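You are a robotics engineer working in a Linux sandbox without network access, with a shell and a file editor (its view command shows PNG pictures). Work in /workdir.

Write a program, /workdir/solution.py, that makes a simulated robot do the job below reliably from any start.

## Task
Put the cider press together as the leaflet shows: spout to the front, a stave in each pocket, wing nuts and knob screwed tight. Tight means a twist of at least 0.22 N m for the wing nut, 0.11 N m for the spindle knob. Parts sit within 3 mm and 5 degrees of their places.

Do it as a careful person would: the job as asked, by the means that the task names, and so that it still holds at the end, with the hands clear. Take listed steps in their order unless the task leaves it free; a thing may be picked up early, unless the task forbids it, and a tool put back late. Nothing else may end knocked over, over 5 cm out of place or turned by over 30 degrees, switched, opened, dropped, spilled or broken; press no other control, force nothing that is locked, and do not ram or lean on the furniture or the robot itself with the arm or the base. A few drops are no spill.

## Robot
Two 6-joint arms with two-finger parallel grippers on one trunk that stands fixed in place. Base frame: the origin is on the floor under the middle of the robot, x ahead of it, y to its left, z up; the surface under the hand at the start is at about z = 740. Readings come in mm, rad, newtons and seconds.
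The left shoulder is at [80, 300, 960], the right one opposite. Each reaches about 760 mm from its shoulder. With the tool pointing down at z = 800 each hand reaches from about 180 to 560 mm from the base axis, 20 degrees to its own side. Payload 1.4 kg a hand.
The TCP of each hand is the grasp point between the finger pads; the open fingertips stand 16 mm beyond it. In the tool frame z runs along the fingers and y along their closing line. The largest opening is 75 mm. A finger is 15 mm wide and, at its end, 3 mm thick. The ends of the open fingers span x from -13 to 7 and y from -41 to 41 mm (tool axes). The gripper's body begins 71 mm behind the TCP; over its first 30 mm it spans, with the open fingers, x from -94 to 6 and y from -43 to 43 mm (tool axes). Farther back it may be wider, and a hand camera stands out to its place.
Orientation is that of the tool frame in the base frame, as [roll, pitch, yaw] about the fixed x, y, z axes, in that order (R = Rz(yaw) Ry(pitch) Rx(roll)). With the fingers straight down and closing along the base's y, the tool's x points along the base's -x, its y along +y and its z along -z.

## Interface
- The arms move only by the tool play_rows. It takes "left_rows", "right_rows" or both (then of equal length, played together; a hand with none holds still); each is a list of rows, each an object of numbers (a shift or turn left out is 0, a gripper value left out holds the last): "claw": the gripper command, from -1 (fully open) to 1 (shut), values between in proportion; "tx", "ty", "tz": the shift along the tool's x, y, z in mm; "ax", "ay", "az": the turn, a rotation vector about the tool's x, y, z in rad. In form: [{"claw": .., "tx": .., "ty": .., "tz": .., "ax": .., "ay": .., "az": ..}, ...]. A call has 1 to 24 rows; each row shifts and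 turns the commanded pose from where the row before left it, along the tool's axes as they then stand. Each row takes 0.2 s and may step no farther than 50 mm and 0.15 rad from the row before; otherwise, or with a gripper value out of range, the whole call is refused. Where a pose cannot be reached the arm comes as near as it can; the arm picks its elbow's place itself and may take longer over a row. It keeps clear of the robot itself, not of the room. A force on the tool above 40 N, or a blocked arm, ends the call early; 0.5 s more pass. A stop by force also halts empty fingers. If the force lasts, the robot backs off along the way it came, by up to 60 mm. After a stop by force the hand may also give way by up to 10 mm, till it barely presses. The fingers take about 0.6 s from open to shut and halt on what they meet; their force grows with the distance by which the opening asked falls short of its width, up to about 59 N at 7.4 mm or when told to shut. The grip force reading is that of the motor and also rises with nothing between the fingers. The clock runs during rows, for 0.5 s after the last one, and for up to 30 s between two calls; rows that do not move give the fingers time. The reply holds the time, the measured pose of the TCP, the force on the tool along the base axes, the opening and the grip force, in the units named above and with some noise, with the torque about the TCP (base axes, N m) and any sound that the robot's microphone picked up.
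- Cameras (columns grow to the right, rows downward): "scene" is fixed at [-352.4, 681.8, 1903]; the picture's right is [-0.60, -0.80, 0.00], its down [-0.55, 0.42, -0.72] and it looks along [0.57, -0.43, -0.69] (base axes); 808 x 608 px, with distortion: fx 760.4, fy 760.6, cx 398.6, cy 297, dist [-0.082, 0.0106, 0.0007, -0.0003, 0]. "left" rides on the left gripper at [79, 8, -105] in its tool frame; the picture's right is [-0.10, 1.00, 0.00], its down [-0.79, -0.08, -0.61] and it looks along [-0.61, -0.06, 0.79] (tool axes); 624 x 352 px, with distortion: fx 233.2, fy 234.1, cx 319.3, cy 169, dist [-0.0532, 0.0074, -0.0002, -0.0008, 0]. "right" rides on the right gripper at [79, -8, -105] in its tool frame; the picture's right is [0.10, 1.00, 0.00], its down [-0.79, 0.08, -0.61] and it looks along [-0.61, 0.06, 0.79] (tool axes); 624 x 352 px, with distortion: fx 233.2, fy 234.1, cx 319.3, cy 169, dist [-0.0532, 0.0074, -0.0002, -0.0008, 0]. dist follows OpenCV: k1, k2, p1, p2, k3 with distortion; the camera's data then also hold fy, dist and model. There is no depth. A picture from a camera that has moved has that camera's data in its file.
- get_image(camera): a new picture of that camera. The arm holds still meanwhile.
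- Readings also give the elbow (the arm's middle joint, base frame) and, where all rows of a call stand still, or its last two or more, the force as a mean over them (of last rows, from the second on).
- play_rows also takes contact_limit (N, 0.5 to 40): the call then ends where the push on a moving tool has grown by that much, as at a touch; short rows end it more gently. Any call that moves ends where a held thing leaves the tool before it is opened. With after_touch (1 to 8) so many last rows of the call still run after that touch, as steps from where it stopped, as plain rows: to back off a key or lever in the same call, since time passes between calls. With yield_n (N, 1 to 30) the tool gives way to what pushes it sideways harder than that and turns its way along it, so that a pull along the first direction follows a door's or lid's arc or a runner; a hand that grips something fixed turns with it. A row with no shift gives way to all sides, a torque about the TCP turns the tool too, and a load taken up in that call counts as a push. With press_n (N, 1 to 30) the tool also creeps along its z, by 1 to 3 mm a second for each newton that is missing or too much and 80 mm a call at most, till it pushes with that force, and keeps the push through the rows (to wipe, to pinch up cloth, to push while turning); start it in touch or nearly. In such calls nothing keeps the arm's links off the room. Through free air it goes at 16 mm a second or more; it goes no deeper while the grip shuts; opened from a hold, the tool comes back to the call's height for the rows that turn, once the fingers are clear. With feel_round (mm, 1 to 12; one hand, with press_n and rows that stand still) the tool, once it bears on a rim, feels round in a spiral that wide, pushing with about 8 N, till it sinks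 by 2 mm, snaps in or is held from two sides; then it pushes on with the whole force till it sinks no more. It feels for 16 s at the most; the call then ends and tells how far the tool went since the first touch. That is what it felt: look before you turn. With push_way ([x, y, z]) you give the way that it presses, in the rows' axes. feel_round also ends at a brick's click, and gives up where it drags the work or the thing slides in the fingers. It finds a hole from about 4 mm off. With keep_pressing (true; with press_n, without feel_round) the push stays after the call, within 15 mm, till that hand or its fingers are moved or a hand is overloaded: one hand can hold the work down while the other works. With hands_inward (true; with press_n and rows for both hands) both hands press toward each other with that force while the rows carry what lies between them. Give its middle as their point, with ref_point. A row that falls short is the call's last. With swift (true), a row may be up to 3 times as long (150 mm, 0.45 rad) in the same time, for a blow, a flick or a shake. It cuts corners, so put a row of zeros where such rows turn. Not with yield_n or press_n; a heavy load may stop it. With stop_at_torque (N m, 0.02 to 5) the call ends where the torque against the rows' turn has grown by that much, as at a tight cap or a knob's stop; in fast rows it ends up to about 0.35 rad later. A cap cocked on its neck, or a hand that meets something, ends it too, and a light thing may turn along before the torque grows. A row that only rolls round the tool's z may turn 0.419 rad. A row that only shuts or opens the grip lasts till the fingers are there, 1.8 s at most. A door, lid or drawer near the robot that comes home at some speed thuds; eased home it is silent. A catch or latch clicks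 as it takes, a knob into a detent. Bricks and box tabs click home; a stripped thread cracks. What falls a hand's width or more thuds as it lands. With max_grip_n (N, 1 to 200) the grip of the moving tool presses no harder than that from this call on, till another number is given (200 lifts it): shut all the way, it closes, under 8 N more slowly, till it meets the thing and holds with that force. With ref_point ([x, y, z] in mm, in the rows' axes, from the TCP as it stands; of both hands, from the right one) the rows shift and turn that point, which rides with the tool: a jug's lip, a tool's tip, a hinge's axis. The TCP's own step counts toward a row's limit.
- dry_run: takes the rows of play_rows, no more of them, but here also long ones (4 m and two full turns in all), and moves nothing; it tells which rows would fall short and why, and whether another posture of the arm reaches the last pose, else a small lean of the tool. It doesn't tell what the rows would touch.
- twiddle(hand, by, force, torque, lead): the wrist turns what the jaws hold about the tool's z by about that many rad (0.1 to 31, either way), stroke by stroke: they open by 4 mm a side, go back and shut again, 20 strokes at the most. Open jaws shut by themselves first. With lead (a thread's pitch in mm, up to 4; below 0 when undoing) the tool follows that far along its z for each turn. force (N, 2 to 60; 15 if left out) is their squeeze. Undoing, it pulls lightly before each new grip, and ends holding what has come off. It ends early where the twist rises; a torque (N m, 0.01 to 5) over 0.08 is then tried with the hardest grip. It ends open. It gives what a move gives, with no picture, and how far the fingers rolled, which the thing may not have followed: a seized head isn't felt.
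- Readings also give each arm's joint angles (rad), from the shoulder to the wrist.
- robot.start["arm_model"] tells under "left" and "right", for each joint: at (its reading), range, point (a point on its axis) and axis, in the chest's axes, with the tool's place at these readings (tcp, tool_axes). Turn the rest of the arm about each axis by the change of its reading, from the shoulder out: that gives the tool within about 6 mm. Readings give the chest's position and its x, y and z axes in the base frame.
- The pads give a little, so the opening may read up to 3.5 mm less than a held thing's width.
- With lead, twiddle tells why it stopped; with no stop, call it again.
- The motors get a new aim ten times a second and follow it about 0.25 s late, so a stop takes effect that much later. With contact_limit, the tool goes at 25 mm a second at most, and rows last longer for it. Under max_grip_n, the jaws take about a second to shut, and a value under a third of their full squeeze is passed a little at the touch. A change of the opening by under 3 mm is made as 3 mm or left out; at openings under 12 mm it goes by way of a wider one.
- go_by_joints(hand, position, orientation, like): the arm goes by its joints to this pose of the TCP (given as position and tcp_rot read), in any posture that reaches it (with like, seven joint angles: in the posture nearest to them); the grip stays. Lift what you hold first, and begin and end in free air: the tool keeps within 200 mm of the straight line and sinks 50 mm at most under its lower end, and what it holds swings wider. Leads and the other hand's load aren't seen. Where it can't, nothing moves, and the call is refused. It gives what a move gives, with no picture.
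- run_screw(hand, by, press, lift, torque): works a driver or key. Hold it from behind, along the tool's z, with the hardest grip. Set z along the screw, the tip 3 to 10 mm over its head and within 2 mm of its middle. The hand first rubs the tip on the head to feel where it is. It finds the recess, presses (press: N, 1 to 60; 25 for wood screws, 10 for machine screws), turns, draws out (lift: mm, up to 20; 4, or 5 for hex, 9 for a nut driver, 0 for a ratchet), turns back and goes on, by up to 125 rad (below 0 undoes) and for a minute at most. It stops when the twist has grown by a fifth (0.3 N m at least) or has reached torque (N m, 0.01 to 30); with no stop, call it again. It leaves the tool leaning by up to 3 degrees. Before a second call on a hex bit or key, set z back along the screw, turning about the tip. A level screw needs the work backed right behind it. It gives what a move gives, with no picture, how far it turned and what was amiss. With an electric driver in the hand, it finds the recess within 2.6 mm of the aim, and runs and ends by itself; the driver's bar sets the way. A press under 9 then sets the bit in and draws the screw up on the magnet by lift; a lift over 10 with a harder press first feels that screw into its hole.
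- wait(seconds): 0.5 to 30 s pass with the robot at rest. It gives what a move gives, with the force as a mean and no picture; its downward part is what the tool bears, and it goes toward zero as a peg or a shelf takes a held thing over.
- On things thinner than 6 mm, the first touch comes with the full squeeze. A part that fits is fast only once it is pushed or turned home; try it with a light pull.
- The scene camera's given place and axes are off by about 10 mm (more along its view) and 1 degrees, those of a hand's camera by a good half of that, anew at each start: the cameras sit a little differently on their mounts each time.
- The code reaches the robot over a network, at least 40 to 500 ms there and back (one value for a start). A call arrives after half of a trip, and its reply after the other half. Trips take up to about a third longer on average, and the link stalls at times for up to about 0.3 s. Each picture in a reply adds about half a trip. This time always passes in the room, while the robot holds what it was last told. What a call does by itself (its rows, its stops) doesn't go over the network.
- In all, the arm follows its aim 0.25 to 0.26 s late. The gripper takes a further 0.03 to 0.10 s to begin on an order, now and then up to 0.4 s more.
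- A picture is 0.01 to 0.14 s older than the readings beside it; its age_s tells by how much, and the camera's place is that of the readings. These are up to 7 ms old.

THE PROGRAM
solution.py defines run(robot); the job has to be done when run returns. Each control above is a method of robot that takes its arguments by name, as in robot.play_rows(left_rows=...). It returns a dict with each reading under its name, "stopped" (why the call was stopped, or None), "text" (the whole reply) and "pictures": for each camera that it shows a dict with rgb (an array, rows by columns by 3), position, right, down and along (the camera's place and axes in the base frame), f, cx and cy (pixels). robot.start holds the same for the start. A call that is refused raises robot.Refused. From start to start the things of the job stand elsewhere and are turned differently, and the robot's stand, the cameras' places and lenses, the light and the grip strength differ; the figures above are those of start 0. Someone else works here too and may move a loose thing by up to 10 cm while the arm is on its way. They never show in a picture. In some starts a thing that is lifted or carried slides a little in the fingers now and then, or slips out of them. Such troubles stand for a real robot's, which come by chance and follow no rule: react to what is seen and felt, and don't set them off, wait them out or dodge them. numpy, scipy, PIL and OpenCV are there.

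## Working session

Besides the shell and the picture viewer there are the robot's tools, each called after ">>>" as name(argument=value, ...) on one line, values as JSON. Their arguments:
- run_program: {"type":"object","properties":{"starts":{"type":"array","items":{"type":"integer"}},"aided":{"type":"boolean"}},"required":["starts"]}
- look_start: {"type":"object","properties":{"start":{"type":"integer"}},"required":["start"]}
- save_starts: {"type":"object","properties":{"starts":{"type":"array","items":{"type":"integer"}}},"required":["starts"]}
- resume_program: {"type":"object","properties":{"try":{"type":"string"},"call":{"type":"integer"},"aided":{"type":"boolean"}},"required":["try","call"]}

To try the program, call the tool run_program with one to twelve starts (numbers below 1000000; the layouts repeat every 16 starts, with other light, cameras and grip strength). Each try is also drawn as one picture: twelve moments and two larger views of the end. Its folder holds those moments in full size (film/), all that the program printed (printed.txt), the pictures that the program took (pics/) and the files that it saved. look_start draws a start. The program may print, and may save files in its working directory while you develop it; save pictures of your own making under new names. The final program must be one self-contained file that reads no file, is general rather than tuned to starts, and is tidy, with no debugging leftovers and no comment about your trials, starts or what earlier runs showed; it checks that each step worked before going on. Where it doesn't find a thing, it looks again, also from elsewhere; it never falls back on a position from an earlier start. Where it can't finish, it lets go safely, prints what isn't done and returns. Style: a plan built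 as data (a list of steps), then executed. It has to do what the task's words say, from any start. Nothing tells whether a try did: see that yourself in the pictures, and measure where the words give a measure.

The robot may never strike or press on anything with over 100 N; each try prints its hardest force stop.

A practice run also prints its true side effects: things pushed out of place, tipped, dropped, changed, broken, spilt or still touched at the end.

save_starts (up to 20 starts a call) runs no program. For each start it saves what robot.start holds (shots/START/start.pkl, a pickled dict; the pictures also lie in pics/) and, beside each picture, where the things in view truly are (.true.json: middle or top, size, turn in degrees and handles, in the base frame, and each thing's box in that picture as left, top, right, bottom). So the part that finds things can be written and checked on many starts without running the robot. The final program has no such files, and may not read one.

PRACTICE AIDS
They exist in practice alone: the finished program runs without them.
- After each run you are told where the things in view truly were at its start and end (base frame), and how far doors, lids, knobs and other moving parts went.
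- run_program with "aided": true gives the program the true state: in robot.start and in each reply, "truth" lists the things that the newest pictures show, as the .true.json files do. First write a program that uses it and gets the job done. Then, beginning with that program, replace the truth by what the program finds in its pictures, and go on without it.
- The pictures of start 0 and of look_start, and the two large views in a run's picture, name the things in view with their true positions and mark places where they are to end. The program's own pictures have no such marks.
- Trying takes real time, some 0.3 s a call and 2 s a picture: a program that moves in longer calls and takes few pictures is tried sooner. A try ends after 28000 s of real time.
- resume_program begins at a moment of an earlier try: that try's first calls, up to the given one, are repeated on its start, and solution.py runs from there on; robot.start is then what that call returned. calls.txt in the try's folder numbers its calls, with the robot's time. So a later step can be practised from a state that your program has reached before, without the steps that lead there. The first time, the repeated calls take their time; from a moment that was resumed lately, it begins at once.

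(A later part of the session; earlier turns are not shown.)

```bash
cd /workdir; cat src/m_steps.py src/o_handle.py
```

```text
# ---------------------------------------------------------------- the plan

# A step puts a thing on another: the seats it may take, the yaws it may have there, how far above its seat it first
# meets what it goes onto or into, how far above the seat it may be let go, and the twist it must take (N m).
Step = collections.namedtuple("Step", "name on seats yaws entry drops torque", defaults=((0,), 0.0))
YOKE_SEAT = 158.0
POCKETS = [turn(2, angle) @ shift(56, 0, 3.2) for angle in POCKET_ANGLES]
POSTS = [shift(0, side * POST_Y, YOKE_SEAT + YOKE_TOP) for side in (1, -1)]

PLAN = [
    Step("pan", "base", [shift(z=BASE_TOP)], [0], 179.2),
    *(Step("stave", "pan", POCKETS, ALONG, 17.8, (0, 4, 8, 12, 14)) for _ in POCKETS),
    Step("hoop", "pan", [shift(z=85.8)], ALL_ROUND, 17.4, (8, 11)),
    Step("plate", "pan", [shift(z=21)], ALL_ROUND, 85.2),
    Step("yoke", "base", [shift(z=YOKE_SEAT)], ALONG, 39.6),
    *(Step("washer", "base", POSTS, ALL_ROUND, 14.1, (5, 7, 9)) for _ in POSTS),
    *(Step("nut", "base", [post @ shift(z=2.5) for post in POSTS], ALL_ROUND, 11.6, (9,), 0.22) for _ in POSTS),
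    Step("wheel", "yoke", [shift(z=80)], degrees(0, 270, 90), 22.4),
    Step("knob", "yoke", [shift(z=93.7)], ALL_ROUND, 9.0, (6,), 0.11)]
HOVER = 9.0


def seat_places(step, seats):
    return [Place(step.on, seat @ stand(0, 0, drop, yaw), step.entry - drop + HOVER, drop, 0.8 * (step.torque > 0),
                  (drop - step.drops[0]) / 4, True) for seat in seats for yaw in step.yaws for drop in step.drops]


def pocket_order(belief, stave, step):
    """The order of the pockets, planned backward: the one that is easiest beside all the others comes last."""
    pan, left, order = belief.pose(step.on), list(step.seats), []
    while left:
        left.sort(key=lambda seat: (pan @ seat)[0, 3])
        costs = []
        while len(costs) < len(left) and min(costs, default=np.inf) > 4:
            seat = left[len(costs)]
            standing = [(shape_of(stave), pan @ other) for other in left if other is not seat]
            found = Transfers(belief, stave, seat_places(step, [seat]), standing, without=STAVES).search()
            costs.append(found.cost if found else 100)
        order.insert(0, left.pop(int(np.argmin(costs))))
    return order
# ---------------------------------------------------------------- taking and putting

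# Where a held thing may wait beside or above the height from which it comes down.
STANDOFFS = np.array([(r * math.cos(a), r * math.sin(a), z) for z in (16, 8, 0)
                      for r, a in ((0, 0), *((20, a) for a in degrees(0, 330, 30)))])
# How a thing may have been nudged where it lies, and how it may have slid between the pads, a little or far.
NUDGED = spread((9, 9, 1), (1, 1, 9))
SLID, SLID_FAR = spread((5, 0.3, 5), (1.5, 9, 1.5)), spread((15, 1, 15), (8, 25, 8))
# Fingers that close to less than this hold nothing.
EMPTY = 0.6


def mating_points(name):
    """Where a thing first meets its place."""
    height = {"pan": 12.0, "yoke": 18.0}.get(kind_of(name))
    return np.array([(0, y, height) for y in (-POST_Y, POST_Y)] if height else [(0, 0, 0.0)])


def points_round(pose, name):
    """Points that an onlooker should see of a thing at a pose and of what it goes onto or into."""
    around = [(r * math.cos(a), r * math.sin(a), z) for r, z in ((20, 4), (20, -9)) for a in degrees(0, 300, 60)]
    body = shape_of(name).cloud()
    return apply(pose, np.r_[(mating_points(name)[:, None] + around).reshape(-1, 3), body[::len(body) // 16 + 1] * 1.05])


def give_of(name):
    """How much more than usual a thing creeps between the pads, by its weight."""
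    return 0.3 + WEIGHTS[kind_of(name)] / 4


class Handler(Scout):
    """Arms that take things and put them in their places."""

    def __init__(self, robot):
        super().__init__(robot)
        self.grips = {}

    def play(self, hand, aims, opening=None, **options):
        done = super().play(hand, aims, opening, **options)
        for name in self.belief.children(hand):
            if self.belief.opening[hand] < EMPTY:
                self.belief.hang(name, None)
                self.belief.lose(name)
                raise Mishap(f"the {name} has slipped out of the fingers")
        return done

    def sight(self, name, hand, first):
        """See a thing with a hand's camera; at the first sight it, or its holder, may have been nudged."""
        belief = self.belief
        loose = belief.parent[name] if belief.parent[name] in CONTENTS else name
        belief.loosen(name, spread(0.5, 0.5))
        view = self.look(hand, skip=[loose, *belief.children(loose)])
        seen = view.match(loose, slack=belief.own_axes(loose, NUDGED, shift(*belief.middle(loose))) if first else None)
        if not (seen if loose == name else view.match(name, slack=PERCHED)):
            raise Mishap(f"the {name} is not where it was")

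    def fetch(self, name, hand, grip):
        """Take a thing, checking by eye where it lies and by the opening that it is held."""
        belief = self.belief

        def tool(far=0.0):
            pose = belief.pose(name) @ grip.pose
            return moved(pose, far * way_out(pose))

        planned = tool()
        self.make_way(hand, [planned, tool(BACK_OFF)], grip.opening)
        self.travel(hand, belief.joints_to_read(hand, tool(BACK_OFF)), grip.opening)
        for far in (22, 0):
            self.sight(name, hand, far > 0)
            if grip.dip:
                grip = min(table_grips(kind_of(name), belief.pose(name)), default=grip,
                           key=lambda other: gap(planned, belief.pose(name) @ other.pose)[1])
            if np.greater(gap(planned, tool()), (10, 0.2)).any():
                raise Mishap(f"the {name} has moved")
            if Room(belief, hand, [name], False).clearance(tool()[None], grip.opening)[0] < -2.5:
                raise Mishap(f"the hand has no room at the {name}")
            self.steer(hand, tool(far), 12)
        for _ in range(3):
            if gap(belief.pose(hand), tool())[0] > 1.2:
                self.steer(hand, tool())
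        if grip.dip:
            self.steer(hand, moved(tool(), -grip.dip * UP), 2, push=-UP)
        self.play(hand, [self.aim[hand]], 0)
        width = belief.opening[hand]
        self.grips[hand] = grip._replace(width=width)
        if not max(grip.width - 4, EMPTY) < width < grip.width + 1.5:
            raise Mishap(f"the fingers closed to {width} mm on the {name}")
        rise = lift_for(belief, name)
        belief.hang(name, hand)
        belief.local[name] = belief.local[name] @ grip.pose @ inv(grip.settled)
        belief.loosen(name, spread((0.6, 3, 0.6), (3, 1.5 * give_of(name), 3)), belief.pose(hand) @ shift(*PAD))
        if grip.square:
            into = adjoint(grip.settled @ shift(*PAD))
            square = spread((50, 0.3, 50), (grip.square, 50, grip.square))
            belief.pin(name, hand, inv(grip.settled), into @ square @ into.T)
        self.steer(hand, moved(belief.pose(hand), rise * UP), 8)
        self.see_hold(name, hand)

    def drag(self, name, hand, tool, pull):
        """Pull a ring nearer with the shut fingers hooked inside its rim."""
        belief, hook = self.belief, inv(self.belief.pose(name)) @ tool
        self.make_way(hand, [tool, moved(tool, pull)], 0)
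        self.travel(hand, belief.joints_to_read(hand, moved(tool, 25 * UP)), 0)
        self.sight(name, hand, True)
        self.steer(hand, belief.pose(name) @ hook, 8)
        self.steer(hand, moved(belief.pose(name) @ hook, pull), 8, push=NO_PUSH)
        belief.local[name] = moved(belief.local[name], pull * (1 - 10 / length(pull)))
        belief.loosen(name, spread((8, 8, 0), (0, 0, 15)))
        self.steer(hand, moved(belief.pose(hand), 35 * UP - 8 * unit(pull)), 12)

    def see_hold(self, name, camera, *others, odds=15.0):
        """See how a thing sits in the fingers; the answer says whether the camera made it out."""
        belief, hand = self.belief, self.belief.parent[name]
        pads, grip = belief.pose(hand) @ shift(*PAD), self.grips[hand]
        belief.loosen(name, spread((0.5, 0.05, 0.5), (0.1, 1, 0.1)) * give_of(name) ** 2, pads)
        if abs(belief.opening[hand] - grip.width) > 2:
            self.grips[hand], odds = grip._replace(width=belief.opening[hand], firm=False), 3.0
        view = self.look(camera, *others, skip=[name], most=2)
        return any(view.match(name, slack=belief.own_axes(name, slack, pads), odds=more * odds)
                   for slack, more in ((SLID, 1), (SLID_FAR, 1.5)))

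    def check_hold(self, name, camera, *others, odds=15.0):
        """The same, where a hold that has changed much calls for a new plan."""
        hand = self.belief.parent[name]
        planned = self.grips[hand]
        seen = self.see_hold(name, camera, *others, odds=odds)
        changed = np.greater(gap(inv(planned.settled), self.belief.local[name]), (15, 6 * DEG)).any()
        if planned.firm and (changed or not self.grips[hand].firm):
            raise Mishap(f"the {name} has shifted in the fingers")
        return seen

    def tool_for(self, name, place, height=0.0):
        """The tool's pose with which the held thing is that far above its place."""
        return moved(self.belief.pose(place.parent) @ place.pose @ inv(self.belief.local[name]), height * UP)

    def off(self, name, place):
        """How a thing is off its place, in the axes of that place."""
        return six_of(inv(self.belief.pose(place.parent) @ place.pose) @ self.belief.pose(name))

    def put(self, name, place):
        belief, hand = self.belief, self.belief.parent[name]
        self.grips[hand] = self.grips[hand]._replace(settled=inv(belief.local[name]))
        width = self.grips[hand].width
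        self.make_way(hand, [self.tool_for(name, place, height) for height in (0, place.rise)], width)
        tools = np.array([moved(self.tool_for(name, place, place.rise), way) for way in STANDOFFS])
        joints = belief.joints_to_read(hand, tools)
        worth = np.minimum(Room(belief, hand).clearance(tools, width, held_points(belief, hand)), 12)
        worth += 300 * np.minimum(joint_room(joints) - LEAST_ROOM, 0)
        worth += STANDOFFS[:, 2] / 8 - np.hypot(*STANDOFFS.T[:2]) / 6
        self.travel(hand, joints[worth.argmax()])
        self.check_hold(name, hand)
        if place.twist:
            self.start_thread(name, place)
        elif place.final:
            self.insert(name, place)
            self.lower(name, place)
            self.check_hold(name, OTHER[hand], place.parent, odds=9)
            if length(self.off(name, place)[:2]) > 4.5:
                raise Mishap(f"the {name} is beside its place")
        else:
            self.steer(hand, self.tool_for(name, place, 5), 14, push=NO_PUSH)
        if not place.drop:
            self.steer(hand, self.tool_for(name, place, -1), 4, push=-belief.load(hand)[0] * UP)
        self.let_go(name, place)

    def align(self, name, place, height, attempt):
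        """Bring a thing to a height above its place, by the hand's own camera and by the other's.

        After a failed attempt the other camera looks from elsewhere, and a slide in the fingers is sooner believed.
        """
        belief, hand = self.belief, self.belief.parent[name]
        self.steer(hand, self.tool_for(name, place, height + 3))
        self.check_hold(name, hand, place.parent)
        low = arm_shapes(belief.links_at(hand, belief.joints_to_read(hand, self.tool_for(name, place))), FULL_OPENING / 2)
        for unlike in (hand, OTHER[hand])[::-1 if attempt % 2 else 1]:
            sight = belief.pose(name)[:3, 3] - belief.pose(unlike + " camera")[:3, 3]
            if not self.take_post(OTHER[hand], points_round(belief.pose(name), name), sight, low, unlike == hand):
                break
            if self.check_hold(name, OTHER[hand], place.parent, odds=4 if attempt else 9):
                break
        for _ in range(3):
            self.steer(hand, self.tool_for(name, place, height))
            if length(self.off(name, place)[:2]) < 1.2:
                break

    def insert(self, name, place):
        """Get a thing started in or on its place: straight in, else feeling round with a light touch."""
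        hand, entry = self.belief.parent[name], place.rise - HOVER
        for attempt in range(4):
            self.align(name, place, entry + 3, attempt)
            self.steer(hand, self.tool_for(name, place, entry - 6), 1.5, push=NO_PUSH)
            for radius in (2.5, 4.5):
                if self.off(name, place)[2] < entry - 3:
                    return
                self.feel_round(name, place, entry - 1, radius)
            if self.off(name, place)[2] < entry - 3:
                return
            self.steer(hand, self.tool_for(name, place, place.rise), push=NO_PUSH)
        raise Mishap(f"the {name} does not go in")

    def lower(self, name, place):
        """Take a started thing down in stages, working it free where it catches; the last bit it may slide by itself."""
        hand, radii = self.belief.parent[name], [2, 3, 4, 5, 3, 5]
        while (height := self.off(name, place)[2]) > 3:
            goal = max(height - (35 if height > 45 else 14), 0)
            self.steer(hand, self.tool_for(name, place, goal), 8 if height > 45 else 3, push=NO_PUSH)
            while (height := self.off(name, place)[2]) > goal + 3:
                if not radii:
                    if height < min(place.rise - HOVER - 6, 15):
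                        return
                    raise Mishap(f"the {name} sticks {height:.0f} mm above its place")
                self.feel_round(name, place, height - 1, radii.pop(0))
                if len(radii) % 2 == 0:
                    self.check_hold(name, OTHER[hand], place.parent, odds=4)
                self.steer(hand, self.tool_for(name, place, goal), 3, push=NO_PUSH)

    def feel_round(self, name, place, height, radius):
        """Slide a thing round in a spiral under a light push, turning it to and fro, and then try it deeper."""
        belief, hand = self.belief, self.belief.parent[name]
        part = np.linspace(0, 1, 22)
        ways = np.c_[np.cos(part * 6 * PI), np.sin(part * 6 * PI), 0 * part] * (0.2 + 0.8 * part[:, None]) * radius
        yaws = np.sin(part * 4 * PI) * part * min(radius / shape_of(name).radius, 0.07)
        middle, axis = belief.reading_for(hand, self.tool_for(name, place, height)), belief.local[name]
        tools = [moved(middle @ axis @ turn(2, yaw) @ inv(axis), way) for way, yaw in zip(ways, yaws)]
        self.drive(hand, joints_for(hand, np.array([*tools, middle, moved(middle, -4 * UP)])), push=-0.8 * UP)
        if place.parent in PARTS:
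            belief.loosen(place.parent, spread((0.4, 0.4, 0), (0, 0, 0.2)))

    def start_thread(self, name, place):
        """Press a nut or knob on its thread and turn it, till a light pull no longer lifts it."""
        hand = self.belief.parent[name]
        turned = [place._replace(pose=place.pose @ turn(2, -angle)) for angle in np.linspace(0, place.twist, 10)]
        for attempt in range(6):
            self.align(name, place, place.rise - HOVER + 3, attempt)
            self.steer(hand, self.tool_for(name, place), 1.5, push=-1.5 * UP)
            if attempt:
                self.feel_round(name, place, 0, 1.5 + 0.5 * attempt)
            self.trace(hand, [self.tool_for(name, each) for each in turned], -2.5 * UP)
            low = self.belief.pose(hand)
            self.steer(hand, moved(low, 8 * UP), 2, push=NO_PUSH)
            if self.belief.pose(hand)[2, 3] - low[2, 3] < 4.5:
                self.steer(hand, low, push=NO_PUSH)
                return
        raise Mishap(f"the {name} does not catch its thread")

    def let_go(self, name, place):
        """Open the fingers, draw back, and see where the thing has come to rest."""
        belief, hand = self.belief, self.belief.parent[name]
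        belief.hang(name, place.parent)
        self.steer(hand, belief.pose(hand), opening=self.grips.pop(hand).opening, push=NO_PUSH)
        belief.loosen(name, spread(1.5, 2))
        if not place.twist:
            belief.local[name] = shift(z=-place.drop) @ belief.local[name]
            belief.loosen(name, spread(4, 4))
            play = spread((1, 1, 0.4), (1.2, 1.2, 4)) if place.final else spread((4, 4, 1), (2, 2, 4))
            level = shift(*belief.pose(name)[:3, 3])
            belief.pin(name, place.parent, shift(z=-place.drop) @ place.pose, belief.own_axes(name, play, level))
            if lean_of(place.pose) > 0.7:
                belief.loosen(name, RESTS[kind_of(name)][-1][2] / 4)
        self.back_off(hand)
        if not self.look(hand, skip=[name]).match(name, slack=ASTRAY) and not self.inspect(name):
            raise Mishap(f"the {name} is not seen where it was let go")

    def back_off(self, hand):
        tool = self.belief.pose(hand)
        self.steer(hand, moved(tool, BACK_OFF * way_out(tool)), 15)
```

```bash
cd /workdir; cat src/q_job.py src/p_screw.py
```

```text
# ---------------------------------------------------------------- the job

ATTEMPTS = 10
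EASY = 7.0
# How far apart the spare places are in each wider search, and the cost up to which that search is not needed.
SPARE_ROUNDS = ((100, 14), (55, 45))


def seat_under(belief, name, step, seats, above=2.5):
    """The seat on which a thing sits, no more than so far above it, with the yaw that it has there; or None."""
    pose, height = inv(belief.pose(step.on)) @ belief.pose(name), shape_of(name).middle[2]
    for seat in seats:
        off = inv(seat) @ pose
        askew = min(abs(wrap(yaw_of(off) - yaw)) for yaw in step.yaws)
        if length(off[:2, 3]) < 2.6 and -4 < off[2, 3] < above and lean_of(off) < 5 * DEG + 1 / height and askew < 0.15:
            return seat
    return None


class Job(Fitter):
    """The steps of the plan, each tried again after a mishap."""

    def __init__(self, robot):
        super().__init__(robot)
        self.seated, self.free_seats, self.failed, self.at_work = [], {}, [], None

    def do(self, step):
        self.failed, self.at_work = [], None
        for attempt in range(ATTEMPTS):
            try:
                if self.at_work:
                    self.recover(self.at_work)
                return self.fit(step)
            except (Mishap, self.robot.Refused) as mishap:
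                print(f"{step.name}: {mishap}")
        raise Mishap(f"the {step.name} is not in its place")

    def choose(self, step):
        """The thing for a step: the one at work, else the nearest of its kind that stands and is easily taken there."""
        belief = self.belief
        names = [name for name in PARTS if kind_of(name) == step.name and name not in self.seated]
        for name in (step.on, *names):
            if name not in belief.local:
                self.find(next((holder for holder, held in CONTENTS.items() if name in held and holder not in belief.local), name))
        names.sort(key=lambda name: belief.pose(name)[0, 3])
        upright = [name for name in names if lean_of(belief.pose(name)) < 0.7]
        if step.name not in self.free_seats:
            self.free_seats[step.name] = pocket_order(belief, names[-1], step) if step.name == "stave" else list(step.seats)
        names, costs = [self.at_work] if self.at_work in names else upright or names, []
        if len(names) == 1:
            return names[0]
        while len(costs) < len(names) and min(costs, default=np.inf) > EASY:
            found = Transfers(belief, names[len(costs)], seat_places(step, self.next_seats(step))).search()
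            costs.append(found.cost if found else 100)
        return names[np.argmin(costs)]

    def next_seats(self, step):
        return self.free_seats[step.name][:1 if step.name == "stave" else None]

    def fit(self, step):
        belief, name = self.belief, self.choose(step)
        self.clear_way(step, name)
        free, seats, above = self.free_seats[step.name], self.next_seats(step), step.entry + 1 if step.torque else 2.5
        if belief.parent[name] in HANDS or seat_under(belief, name, step, seats, above) is None:
            self.bring(name, seat_places(step, seats), seat_places(step._replace(drops=step.drops[:1]), free[len(seats):]))
        if seat_under(belief, name, step, seats, above) is None:
            self.inspect(name)
        if (seat := seat_under(belief, name, step, seats, above)) is None:
            raise Mishap(f"the {name} does not sit right")
        belief.hang(name, step.on)
        if step.torque:
            self.screw_down(name, seat, step.torque)
            if seat_under(belief, name, step, [seat]) is None:
                raise Mishap(f"the {name} is tight above its seat")
        belief.pin(name, step.on, seat @ turn(2, yaw_of(inv(seat) @ belief.local[name])), spread((0.8, 0.8, 0.4), (2, 2, 90)))
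        free[:] = [other for other in free if other is not seat]
        self.seated.append(name)

    def clear_way(self, step, name):
        """Move aside any loose part that lies where this step's thing is to come down."""
        belief = self.belief
        way = np.concatenate([apply(belief.pose(step.on) @ seat @ shift(z=z), shape_of(name).cloud())
                              for seat in step.seats for z in range(0, 60, 10)])
        for other in belief.things():
            if other in PARTS and other not in (name, *self.seated) and belief.parent[other] is None:
                if shape_of(other).distances(apply(inv(belief.pose(other)), way)).min() < 15:
                    self.bring(other, spare_places(belief, other, belief.middle(step.on), 70))

    def bring(self, name, goals, vias=()):
        """Take a thing to one of some places, by way of the table or some others if one grip will not do."""
        belief, self.at_work = self.belief, name
        for _ in range(10):
            held = self.grips.get(belief.parent[name])
            transfer = Transfers(belief, name, goals, failed=self.failed, held=held).search()
            for apart, good in SPARE_ROUNDS:
                if transfer is None or transfer.cost > good:
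                    search = Transfers(belief, name, goals, failed=self.failed, held=held).search
                    transfer = search([*vias, *spare_places(belief, name, apart=apart)]) or transfer
            if transfer is None:
                self.open_up(name, goals)
                continue
            self.failed.append((transfer.hand, transfer.grip, transfer.place if held else None))
            if held:
                self.put(name, transfer.place)
            else:
                self.fetch(name, transfer.hand, transfer.grip)
            self.failed.pop()
            if held and any(transfer.place is goal for goal in goals):
                return
        raise Mishap(f"the {name} does not get to its place")

    def open_up(self, name, goals):
        """No grip will do: move aside a loose part that is in the hand's way, or pull the thing nearer."""
        belief = self.belief
        if belief.parent[name] not in HANDS:
            near = {other: length(belief.middle(other) - belief.middle(name)) - shape_of(other).radius
                    for other in belief.children(None) if other in PARTS and other != name}
            for other in sorted((other for other in near if near[other] < 120), key=near.get):
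                if Transfers(belief, name, goals, without=[other]).search(spare_places(belief, name)):
                    self.bring(other, spare_places(belief, other, belief.middle(name)))
                    self.at_work = name
                    return
            if kind_of(name) in HOOKS and (hook := find_hook(belief, name)):
                self.drag(name, *hook)
                return self.inspect(name) or self.find(name)
        raise Mishap(f"no grip takes the {name} to its place")

    def recover(self, name):
        """After a mishap: get clear, and see where the thing at work is now."""
        belief = self.belief
        if (hand := belief.parent.get(name)) in HANDS:
            self.steer(hand, moved(belief.pose(hand), lift_for(belief, name) * UP), 8, push=NO_PUSH)
            self.see_hold(name, hand)
            return
        for hand in HANDS:
            if hand in self.grips:
                self.steer(hand, belief.pose(hand), opening=self.grips.pop(hand).opening, push=NO_PUSH)
            if Room(belief, hand).clearance(belief.pose(hand)[None], belief.opening[hand])[0] < 8:
                self.back_off(hand)
        if belief.is_lost(name) or not self.inspect(name):
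            self.find(name)

    def withdraw(self):
        """Set down whatever is still held, and take both hands well away."""
        for hand in HANDS:
            for name in self.belief.children(hand):
                try:
                    self.bring(name, spare_places(self.belief, name))
                except (Mishap, self.robot.Refused):
                    self.steer(hand, moved(self.belief.pose(hand), -300 * UP), contact_limit=10)
                    self.play(hand, [self.aim[hand]], FULL_OPENING)
                    self.belief.forget(name)
                    self.back_off(hand)
        for hand in HANDS:
            if not self.go(hand, REST[hand]):
                self.back_off(hand)


def run(robot):
    job, left = Job(robot), list(PLAN)
    try:
        job.survey()
        while left:
            job.do(left[0])
            left.pop(0)
    except (Mishap, robot.Refused) as mishap:
        print(f"Giving up: {mishap}.  Not done: {', '.join(step.name for step in left)}.")
    job.withdraw()
# ---------------------------------------------------------------- screwing

# For each kind of screw: its width between the pads, the opening that passes round it, the pads' height on it, how
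# much lower they take it while there is room, its pitch, and whether it has wings.
Screw = collections.namedtuple("Screw", "width opening height dip pitch winged")
SCREWS = {"nut": Screw(18.8, 58, 12, 3, 1.5, True), "knob": Screw(26, 40, 13.5, 0, 1.25, False)}
# How far a nut's wings can be askew between the shut pads.
WING_PLAY = 24 * DEG
HEADINGS = degrees(-180, 175, 5)


def screw_tools(axis, screw, headings, tilt):
    """The tool's poses round a screw's axis."""
    return axis @ turn(2, np.asarray(headings)) @ tool_pose((0, 0, screw.height), 0, tilt) @ shift(*-PAD)


def find_sweep(belief, name, seat):
    """The hand and tilt that turn a screw farthest in one stroke, and the headings of that stroke, clockwise."""
    screw, home = SCREWS[kind_of(name)], unturned(belief.pose(belief.parent[name]) @ seat)
    sweeps = []
    for hand, tilt in itertools.product(HANDS, degrees(10, 70, 10)):
        tools = screw_tools(home, screw, HEADINGS, tilt)
        free = joint_room(belief.joints_to_read(hand, np.array([tools, moved(tools, 12 * UP)]))).min(0) > LEAST_ROOM
        if free.any():
            free[free] = Room(belief, hand, [name], False).clearance(tools[free], screw.opening) > 0
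            span = max((list(run) for ok, run in itertools.groupby(range(len(free)), free.__getitem__) if ok),
                       key=len, default=[])[::-1]
            sweeps.append((min(len(span), 31) - 4 * abs(tilt - 0.5), hand, tilt, HEADINGS[span]))
    if not sweeps or max(sweep[0] for sweep in sweeps) < 6:
        raise Mishap(f"no hand can turn the {name}")
    return max(sweeps, key=lambda sweep: sweep[0])[1:]


class Fitter(Handler):
    """Arms that also run nuts and knobs down their threads."""

    def screw_down(self, name, seat, torque):
        """Turn a screw stroke by stroke till it lies on its seat and bears well over the twist asked for."""
        belief, screw = self.belief, SCREWS[kind_of(name)]
        hand, tilt, headings = find_sweep(belief, name, seat)

        def height():
            return (inv(seat) @ belief.local[name])[2, 3]

        def axis():
            level = max(height() - screw.dip, min(height(), -1))
            return unturned(belief.pose(belief.parent[name]) @ seat) @ shift(z=level)

        def tools(at):
            return screw_tools(axis(), screw, at, tilt)

        def heading():
            closing = (inv(axis()) @ belief.pose(hand))[:3, 1]
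            return math.atan2(-closing[0], closing[1])

        def swing(to, **options):
            count = math.ceil(abs(to - heading()) / 0.13 + 0.01)
            return self.trace(hand, tools(np.linspace(heading(), to, count + 1)[1:]), **options)

        middle = tools(headings[len(headings) // 2])
        self.make_way(hand, tools(headings), screw.opening)
        self.travel(hand, belief.joints_to_read(hand, moved(middle, 35 * way_out(middle))), screw.opening)
        self.look(hand, name)
        self.steer(hand, tools(headings[len(headings) // 2]), 10)
        stalls = misses = 0
        for _ in range(60):
            self.look(hand, name, most=2)
            askew = screw.winged * wrap(headings - yaw_of(inv(axis()) @ belief.pose(name)), PI)
            beyond = np.maximum(np.maximum(-askew - WING_PLAY - 16 * DEG * (height() > 1), askew - 0.7 * WING_PLAY), 0)
            first = (headings - 6 * beyond)[:-3].argmax()
            swing(headings[first])
            for _ in range(2):
                if gap(belief.pose(hand), tools(headings[first]))[0] > 2:
                    self.steer(hand, tools(headings[first]))
            self.play(hand, [self.aim[hand]], 0)
            width, tight, went = belief.opening[hand], False, 0.0
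            if held := -4.5 < width - screw.width < 1.5 + 8 * screw.winged:
                tight = (not swing(headings[-1], stop_at_torque=torque)
                         and self.tighten(hand, axis(), torque, headings[-1] - heading()))
                went = heading() - headings[first] + askew[first] - np.clip(askew[first], -WING_PLAY, WING_PLAY)
            self.play(hand, [self.aim[hand]], screw.opening)
            belief.local[name] = belief.local[name] @ stand(0, 0, screw.pitch * went / (2 * PI), went)
            belief.loosen(name, spread((0.1, 0.1, 0.4), (0.5, 0.5, 15)) * (1 if held else 4))
            if (misses := misses + (not held)) > 3:
                raise Mishap(f"the fingers closed to {width} mm on the {name}")
            stalls = stalls + 1 if tight and (not stalls or went > -45 * DEG) else int(tight)
            if stalls == 2:
                self.back_off(hand)
                self.look(hand, name)
                return
        raise Mishap(f"the {name} does not get tight")

    def tighten(self, hand, axis, torque, room):
        """Turn on in small steps; the answer says whether the twist stayed well above the one asked for."""
        tool, twists = self.belief.pose(hand), []
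        for angle in np.arange(0, max(room, -50 * DEG), -4 * DEG)[1:]:
            self.trace(hand, [axis @ turn(2, angle) @ inv(axis) @ tool] * 2)
            twists.append(self.twist(hand, axis))
            if len(twists) > 2 and np.mean(twists[-3:]) > 2 * torque + 0.05:
                return True
        return False
```

```bash
cd /workdir; cat src/f_belief.py src/e_parts.py
```

```text
# ---------------------------------------------------------------- what is believed to be where

# An arm's errors: joint offsets, sag of joints 2 to 5 per N m, play of joints 1 and 5, shift and lean of its foot.
ERROR_MEAN = np.r_[np.zeros(6), np.array([0.03, 0.03, 0.45, 0.45, -0.08, -0.05]) * DEG, 0, 0, 0, 0, -0.5 * DEG]
ERROR_DOUBT = np.r_[np.array([1, 1.3, 1.3, 2.5, 2.5, 2.5, 0.04, 0.08, 0.25, 0.3, 0.06, 0.05]) * DEG,
                    20, 20, 20, 0.7 * DEG, 0.7 * DEG]
LINK_WEIGHTS = ((1, (0, 0, 130), 14.7), (2, (-55, 0, 130), 9.8), (3, (0, 0, 40), 3.9), (4, (0, 0, 20), 3.9),
                (5, (10, 0, 75), 6.9))
UNEXPLAINED = spread(0.55, 0.14)
FIT_FLOOR, FIT_TRUST = spread(0.12, 0.12), 0.2


class Belief:
    """A Kalman filter over the arms' errors and a tree of poses: hands, cameras and things.

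    Each pose is kept in its parent's frame, with its error as a small step in its own axes.
    """

    def __init__(self):
        self.cov, self.slots = np.zeros((0, 0)), {}
        self.local, self.parent, self.tools = {}, {}, {}
        self.errors = {hand: ERROR_MEAN.copy() for hand in HANDS}
        self.play = {hand: np.zeros(6) for hand in HANDS}
        self.weights = dict(WEIGHTS)
        self.joints, self.opening = {}, {}
        self.table, self.table_tints = np.array([(200.0, 900.0), (-600.0, 700.0)]), {}

    def begin(self, reply, scene):
        for hand in HANDS:
            self.grow(hand + " errors", np.diag(ERROR_DOUBT ** 2))
            self.add(hand, None, np.eye(4), UNEXPLAINED)
            self.add(hand + " camera", hand, camera_mount(hand), spread((3, 3.3, 7), 0.35))
            self.joints[hand] = joints_for(hand, tool_read(reply, hand))
        self.read(reply)
        for hand in HANDS:
            self.pin(hand, None, tool_read(reply, hand), spread(3, 1000))
        axes, _, back = np.linalg.svd(np.c_[scene["right"], scene["down"], scene["along"]])
        self.add("scene camera", None, frame(axes @ back, scene["position"]), spread((8, 8, 16), 0.9))

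    def grow(self, name, cov):
        old = len(self.cov)
        self.slots.setdefault(name, slice(old, old + len(cov)))
        self.cov = np.pad(self.cov, (0, max(0, self.slots[name].stop - old)))
        self.cov[self.slots[name]] = self.cov[:, self.slots[name]] = 0
        self.cov[self.slots[name], self.slots[name]] = cov

    def add(self, name, parent, local, cov):
        self.grow(name, cov)
        self.parent[name], self.local[name] = parent, local

    def forget(self, name):
        for child in self.children(name):
            self.hang(child, None)
        self.local.pop(name, None)
        self.parent.pop(name, None)

    def lose(self, name):
        """Nothing is known of a thing but over which spot it last was; it is kept out of the way, under the table."""
        self.local[name] = moved(self.local[name], (TABLE - 200 - self.middle(name)[2]) * UP)

    def is_lost(self, name):
        return name not in self.local or self.middle(name)[2] < TABLE - 100

    def things(self):
        return [name for name in self.local if kind_of(name) in SHAPES]

    def children(self, parent):
        return [name for name in self.things() if self.parent[name] == parent]

    def read(self, reply):
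        """Take in the readings; the farther an arm went, the less of its unexplained error is left."""
        for hand in HANDS:
            joints, slot = joints_for(hand, tool_read(reply, hand)), self.slots[hand]
            went = joints - self.joints[hand]
            kept = math.exp(-length(went) / 0.25 - 0.15 * min(length(went) / 0.008, 1))
            self.local[hand] = step_of(six_of(self.local[hand]) * kept)
            self.cov[slot] *= kept
            self.cov[:, slot] *= kept
            self.cov[slot, slot] += (1 - kept ** 2) * UNEXPLAINED
            self.play[hand] = np.clip(self.play[hand] + went / (0.1 * DEG), -1, 1)
            self.joints[hand], self.opening[hand] = joints, reply[hand + "_grip_width"]
        self.tools = {}

    def load(self, hand):
        """The weight that a hand carries, and where it acts in the tool's frame."""
        for name in self.children(hand):
            return self.weights[kind_of(name)], apply(self.local[name], shape_of(name).middle * UP * 0.8)
        return 0.0, np.zeros(3)

    def joint_terms(self, hand, joints):
        """How the first twelve errors turn the joints (6 by 12)."""
        frames = links(hand, joints)
        weight, centre = self.load(hand)
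        twists, torques = joint_twists(frames), np.zeros(6)
        for link, centre, weight in (*LINK_WEIGHTS, (6, centre, weight)):
            x, y, _ = apply(frames[link], centre)
            torques[:link + 1] += weight / 1000 * (x * twists[4] - y * twists[3] - twists[2])[:link + 1]
        return np.c_[np.eye(6), np.diag(torques)[:, 1:5], np.diag(self.play[hand])[:, [0, 4]]]

    def foot(self, hand):
        errors, at = self.errors[hand], shift(*shoulder(hand))
        return at @ step_of(np.r_[errors[12:], 0]) @ inv(at)

    def arm(self, hand):
        """The true frames of an arm's links and tool, and how the tool moves with the arm's errors."""
        if hand not in self.tools:
            joints, errors = self.joints[hand], self.errors[hand]
            terms, lost = self.joint_terms(hand, joints), lengthwise(joints)
            foot = moved(self.foot(hand), -lost @ errors[12:15])
            frames = [foot @ f for f in links(hand, joints + terms @ errors[:12])]
            slopes = np.c_[joint_twists(frames) @ terms, adjoint(shift(*shoulder(hand)))[:, :5]]
            slopes[:3, 12:15] -= lost
            self.tools[hand] = frames, slopes
        return self.tools[hand]

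    def joints_to_read(self, hand, poses):
        """Roughly what the joints read when the tool truly is at a pose, or at each of many."""
        terms = self.joint_terms(hand, self.joints[hand])
        return joints_for(hand, inv(self.foot(hand)) @ poses @ inv(self.local[hand])) - terms @ self.errors[hand][:12]

    def links_at(self, hand, joints):
        """Roughly the true frames of the links at other readings."""
        terms, foot = self.joint_terms(hand, joints if joints.ndim == 1 else self.joints[hand]), self.foot(hand)
        return [foot @ f for f in links(hand, joints + terms @ self.errors[hand][:12])]

    def spare_reach(self, hand, joints):
        """How much farther than at such readings an arm could truly reach."""
        bend = joints[..., 2] - FOREARM_BEND
        along = (turn(2, joints[..., 0]) @ turn(1, joints[..., 1] + bend / 2))[..., :3, 2]
        return 514 - 516 * np.cos(bend / 2) - 0.42 * np.maximum(along @ self.errors[hand][12:15], 0)

    def reading_for(self, hand, pose):
        """What the tool reads when it truly is at a pose."""
        errors, joints = self.errors[hand], self.joints_to_read(hand, pose)
        for _ in range(3):
            foot = moved(self.foot(hand), -lengthwise(np.maximum(joints, (-PI, -PI, 0.45, 0, 0, 0))) @ errors[12:15])
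            joints = joints_for(hand, inv(foot) @ pose @ inv(self.local[hand])) - self.joint_terms(hand, joints) @ errors[:12]
        return links(hand, joints)[-1]

    def pose(self, name):
        if name is None:
            return np.eye(4)
        return (self.arm(name)[0][-1] if name in HANDS else self.pose(self.parent[name])) @ self.local[name]

    def middle(self, name):
        return apply(self.pose(name), shape_of(name).middle)

    def slopes(self, name):
        """How a pose moves, as a twist in the base frame, with each number of the state."""
        if name is None:
            return np.zeros((6, len(self.cov)))
        out = self.slopes(self.parent[name])
        out[:, self.slots[name]] += adjoint(self.pose(name))
        if name in HANDS:
            out[:, self.slots[name + " errors"]] = self.arm(name)[1]
        return out

    def relation(self, name, origin):
        """A pose in the frame of another, how it moves with the state, and its covariance."""
        pose = self.pose(name)
        slopes = adjoint(inv(pose)) @ (self.slopes(name) - self.slopes(origin))
        return inv(self.pose(origin)) @ pose, slopes, slopes @ self.cov @ slopes.T

    def learn(self, slopes, info, pull):
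        """The Kalman update, for a measurement given by its information and its pull."""
        gain = self.cov @ slopes.T @ np.linalg.inv(np.eye(6) + info @ slopes @ self.cov @ slopes.T)
        change = gain @ pull
        self.cov -= gain @ info @ slopes @ self.cov
        self.cov = (self.cov + self.cov.T) / 2
        for name in self.local:
            self.local[name] = self.local[name] @ step_of(change[self.slots[name]])
        for hand in HANDS:
            if hand in self.local:
                self.errors[hand] += change[self.slots[hand + " errors"]]
        self.tools = {}

    def pin(self, name, origin, measured, cov):
        """Learn that a pose, in the frame of another, is about as given."""
        pose, slopes, _ = self.relation(name, origin)
        info = np.linalg.inv(cov)
        self.learn(slopes, info, info @ six_of(inv(pose) @ measured))

    def accept(self, fit, slopes, cov):
        floor = FIT_TRUST * np.linalg.inv(np.eye(6) + FIT_TRUST * fit.info @ FIT_FLOOR)
        pull = (fit.info + np.linalg.inv(cov + spread(0.02, 0.01))) @ fit.offset
        self.learn(slopes, floor @ fit.info, floor @ pull)

    def hang(self, name, parent):
        """From now on a thing rides with another parent."""
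        pose, slopes, cov = self.relation(name, parent)
        slot, row = self.slots[name], slopes @ self.cov
        self.cov[slot], self.cov[:, slot] = row, row.T
        self.cov[slot, slot] = cov
        self.parent[name], self.local[name], self.tools = parent, pose, {}

    def own_axes(self, name, cov, axes):
        """A covariance given in the axes of some pose, in those of a thing."""
        into = adjoint(inv(self.pose(name)) @ axes)
        return into @ cov @ into.T

    def loosen(self, name, cov, axes=None):
        """A thing may have moved in its parent's frame; cov is in its own axes, or in those of the pose given."""
        self.cov[self.slots[name], self.slots[name]] += cov if axes is None else self.own_axes(name, cov, axes)

    def clashes(self, name, pose):
        """Whether a thing at a pose would lie deep in another, or just where one of its kind is."""
        points, middle = apply(pose, shape_of(name).cloud()), apply(pose, shape_of(name).middle)
        return any((shape_of(other).distances(apply(inv(self.pose(other)), points)) < -3).mean() > 0.15
                   or kind_of(other) == kind_of(name) and length(self.middle(other) - middle) < 12
                   for other in self.things() if other != name)

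    def shapes(self, camera=None):
        """Every thing and every piece of the robot with its pose, as a camera would see them."""
        out = {name: (shape_of(name), self.pose(name)) for name in self.things()}
        out["trunk"] = TRUNK, np.eye(4)
        for hand in HANDS:
            own = camera == hand + " camera"
            out[hand] = gripper_shape(round(self.opening[hand]), 1.0 if own else 2.0), self.pose(hand)
            if not own:
                out.update({(hand, link): (shape, self.arm(hand)[0][link]) for link, shape in LIMBS.items()})
        back = inv(self.pose(camera))
        return {name: (shape, back @ pose) for name, (shape, pose) in out.items()}
# ---------------------------------------------------------------- the parts

POST_Y, POST_TOP, BASE_TOP, YOKE_TOP, SPINDLE_TOP = 102.0, 215.7, 24.8, 43.6, 102.4
POCKET_ANGLES = degrees(0, 320, 40)


def base_shape():
    pieces, marks, solids = [block((-79.4, 79.4), (-127.2, 127.2), (0, 24.4), "oak")], [], []
    for side in (-1, 1):
        pieces.append(lathe([(7.9, 24.4), (7.9, 173.7), (5.9, 175.7), (4.8, 175.7), (4.8, POST_TOP)], "steel",
                            shift(0, side * POST_Y), 20))
        marks += [mark for x in (-64.1, 64.1) for mark in circle(4.5, shift(x, side * 111.5, 24.4), 10)]
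        solids += [ring(0, 8, 24, 176, side * POST_Y), ring(0, 5, 176, 216, side * POST_Y)]
    return Shape(pieces, marks, solids + [box((-80, 80), (-128, 128), (0, BASE_TOP))])


def pan_shape():
    """The spout points toward -x."""
    pieces = [tube(76.95, 79.95, 0, 23.3, "red", n=54, notch=8 / 77), prism(polygon(24, 77.5), 0.5, 3.2, "red"),
              prism(polygon(9, 50.3), 3.2, 21, "red"), block((-103.8, -77), (-11, 11), (0, 3.2), "red")]
    near, far = apply(turn(2, -20 * DEG), [(50.3, 16.45, 0), (61.3, 16.45, 0)])[:, :2]
    for angle in POCKET_ANGLES:
        pieces.append(block((61.5, 64.75), (-10.85, 10.85), (3.2, 21), "red", turn(2, angle)))
        pieces.append(prism([near, far, far * (1, -1), near * (1, -1)], 3.2, 21, "red", turn(2, angle + 20 * DEG)))
    pieces += [block((-16.9, 16.9), (77, 117.9), (11.7, 21), "red", turn(2, angle)) for angle in (0, PI)]
    pieces += [block((-103.8, -78), ys, (0, 14.8), "red") for ys in ((8, 11), (-11, -8))]
    marks = circle(9, shift(0, POST_Y, 21)) + circle(9, shift(0, -POST_Y, 21))
    return Shape(pieces, marks, [ring(77, 80, 0, 24), ring(0, 80, 0, 4), ring(0, 65, 0, 21),
                                 box((-17, 17), (80, 118), (12, 21)), box((-17, 17), (-118, -80), (12, 21)),
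                                 box((-104, -80), (-11, 11), (0, 15))])


def yoke_shape():
    pieces = [block((-16.8, 16.8), (-122, 122), (18.1, 43.6), "oak"), prism(polygon(6, 13.4, PI / 6), 43.6, 52, "brass"),
              lathe([(7.2, 0), (7.2, 77), (11, 77), (11, 79.5), (3.7, 79.5), (3.7, SPINDLE_TOP)], "steel", n=16),
              block((-4.8, 4.8), (-4.8, 4.8), (79.5, 93.2), "steel")]
    marks = [mark for y in (-POST_Y, POST_Y) for z in (18.1, 43.6) for mark in circle(5.5, shift(0, y, z), 14)]
    return Shape(pieces, marks, [box((-17, 17), (-122, 122), (18, 44)), ring(0, 14.5, 44, 52), ring(0, 7.2, 0, 77),
                                 ring(0, 11, 77, 79.5), ring(0, 5, 79, SPINDLE_TOP)])


def wheel_shape():
    pieces = [lathe([(48 + 5.75 * math.cos(a), 5.5 + 5.75 * math.sin(a)) for a in degrees(0, 330, 30)], "green",
                    n=40, hollow=True), tube(5.5 * 2 ** 0.5, 11.85 * 2 ** 0.5, 0, 13, "green", turn(2, PI / 4), 4)]
    pieces += [block((11.85, 48), (-3.5, 3.5), (2.2, 8.5), "green", turn(2, a)) for a in degrees(0, 270, 90)]
    return Shape(pieces, (), [ring(42.5, 53.5, 0, 11), box((-12, 12), (-12, 12), (0, 13)),
                              box((-45, 45), (-3.5, 3.5), (2, 8.5)), box((-3.5, 3.5), (-45, 45), (2, 8.5))])


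def nut_shape():
    wing = [(7.5, 0), (22.6, 12.8), (22, 21), (15, 21.8), (7.5, 9.4)]
    pieces = [prism(wing, -1.8, 1.8, "brass", turn(2, angle) @ turn(0, PI / 2)) for angle in (0, PI)]
    return Shape(pieces + [tube(5.25, 9.4, 0, 10, "brass", n=20)], (),
                 [ring(0, 9.4, 0, 10), box((9, 22.6), (-1.8, 1.8), (4, 22)), box((-22.6, -9), (-1.8, 1.8), (4, 22))])


def leaflet_shape():
    board = block((0, 3), (-205, 205), (0, 296), "paper", turn(1, 30 * DEG))
    steps = [box((0.577 * z, 185), (-207, 207), (z, z + 32)) for z in range(0, 256, 32)]
    return Shape([board, block((3, 185), (-205, 205), (0, 2), "paper")], (), steps)


SHAPES = {
    "base": base_shape(), "pan": pan_shape(), "yoke": yoke_shape(), "wheel": wheel_shape(), "nut": nut_shape(),
    "stave": Shape([block((-4.6, 4.6), (-15.6, 15.6), (0, 99.8), "oak")], (), [box((-5, 5), (-16, 16), (0, 100))]),
    "hoop": Shape([lathe([(64, 0), (67, 0), (67, 20.4), (53.3, 20.4), (53.3, 17.4), (64, 17.4)], "steel", n=54,
                         hollow=True)], (), [ring(64, 67, 0, 20.4), ring(53.3, 67, 17.4, 20.4)]),
    "plate": Shape([lathe([(47, 0), (47, 15.4), (14.8, 15.4), (14.8, 99.3)], "oak", n=36)],
                   circle(10.7, shift(0, 0, 99.3)), [ring(0, 47, 0, 16), ring(0, 15, 0, 100)]),
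    "washer": Shape([tube(5.5, 12.5, 0, 1.9, "steel", n=24)], (), [ring(0, 12.5, 0, 2)]),
    "knob": Shape([lathe([(13, 0)] + [(13 * math.cos(a), 13 + 9.5 * math.sin(a)) for a in degrees(0, 84, 14)],
                         "black", n=20)], (), [ring(0, 13, 0, 22.5)]),
    "rack": boxes("pine", ((-59.7, 59.7), (-84.8, 84.8), (0, 25.5))),
    "rest": boxes("pine", ((-17.8, 17.8), (-50, 50), (0, 5.4)), ((-15.9, 15.9), (22.2, 29.8), (5.4, 13.6)),
                  ((-15.9, 15.9), (-29.8, -22.2), (5.4, 13.6))),
    "cradle": boxes("pine", ((-23.8, 23.8), (-50.3, 50.3), (0, 5.4)), ((-23.8, 23.8), (50.3, 69.9), (0, 27.3)),
                    ((-23.8, 23.8), (-69.9, -50.3), (0, 27.3))),
    "leaflet": leaflet_shape()}

WEIGHTS = dict(pan=5.3, stave=0.22, hoop=2.8, plate=1.2, yoke=2.8, washer=0.06, nut=0.35, wheel=3.0, knob=0.15)
STAVES = tuple(f"stave {k + 1}" for k in range(9))
WASHERS, NUTS = ("washer 1", "washer 2"), ("nut 1", "nut 2")
PARTS = ("pan", *STAVES, "hoop", "plate", "yoke", *WASHERS, *NUTS, "wheel", "knob")
# What the rack and the washers' rest hold, and where.
CONTENTS = {
    "rack": dict(zip(STAVES, [stand(-33, y, 6, PI / 2) for y in range(-68, 69, 34)]
                     + [stand(33, y, 6, PI / 2) for y in range(-51, 52, 34)])),
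    "rest": dict(zip(WASHERS, (shift(0, -26, 14), shift(0, 26, 14))))}


def kind_of(name):
    return name.split()[0]


def shape_of(name):
    return SHAPES[kind_of(name)]
```

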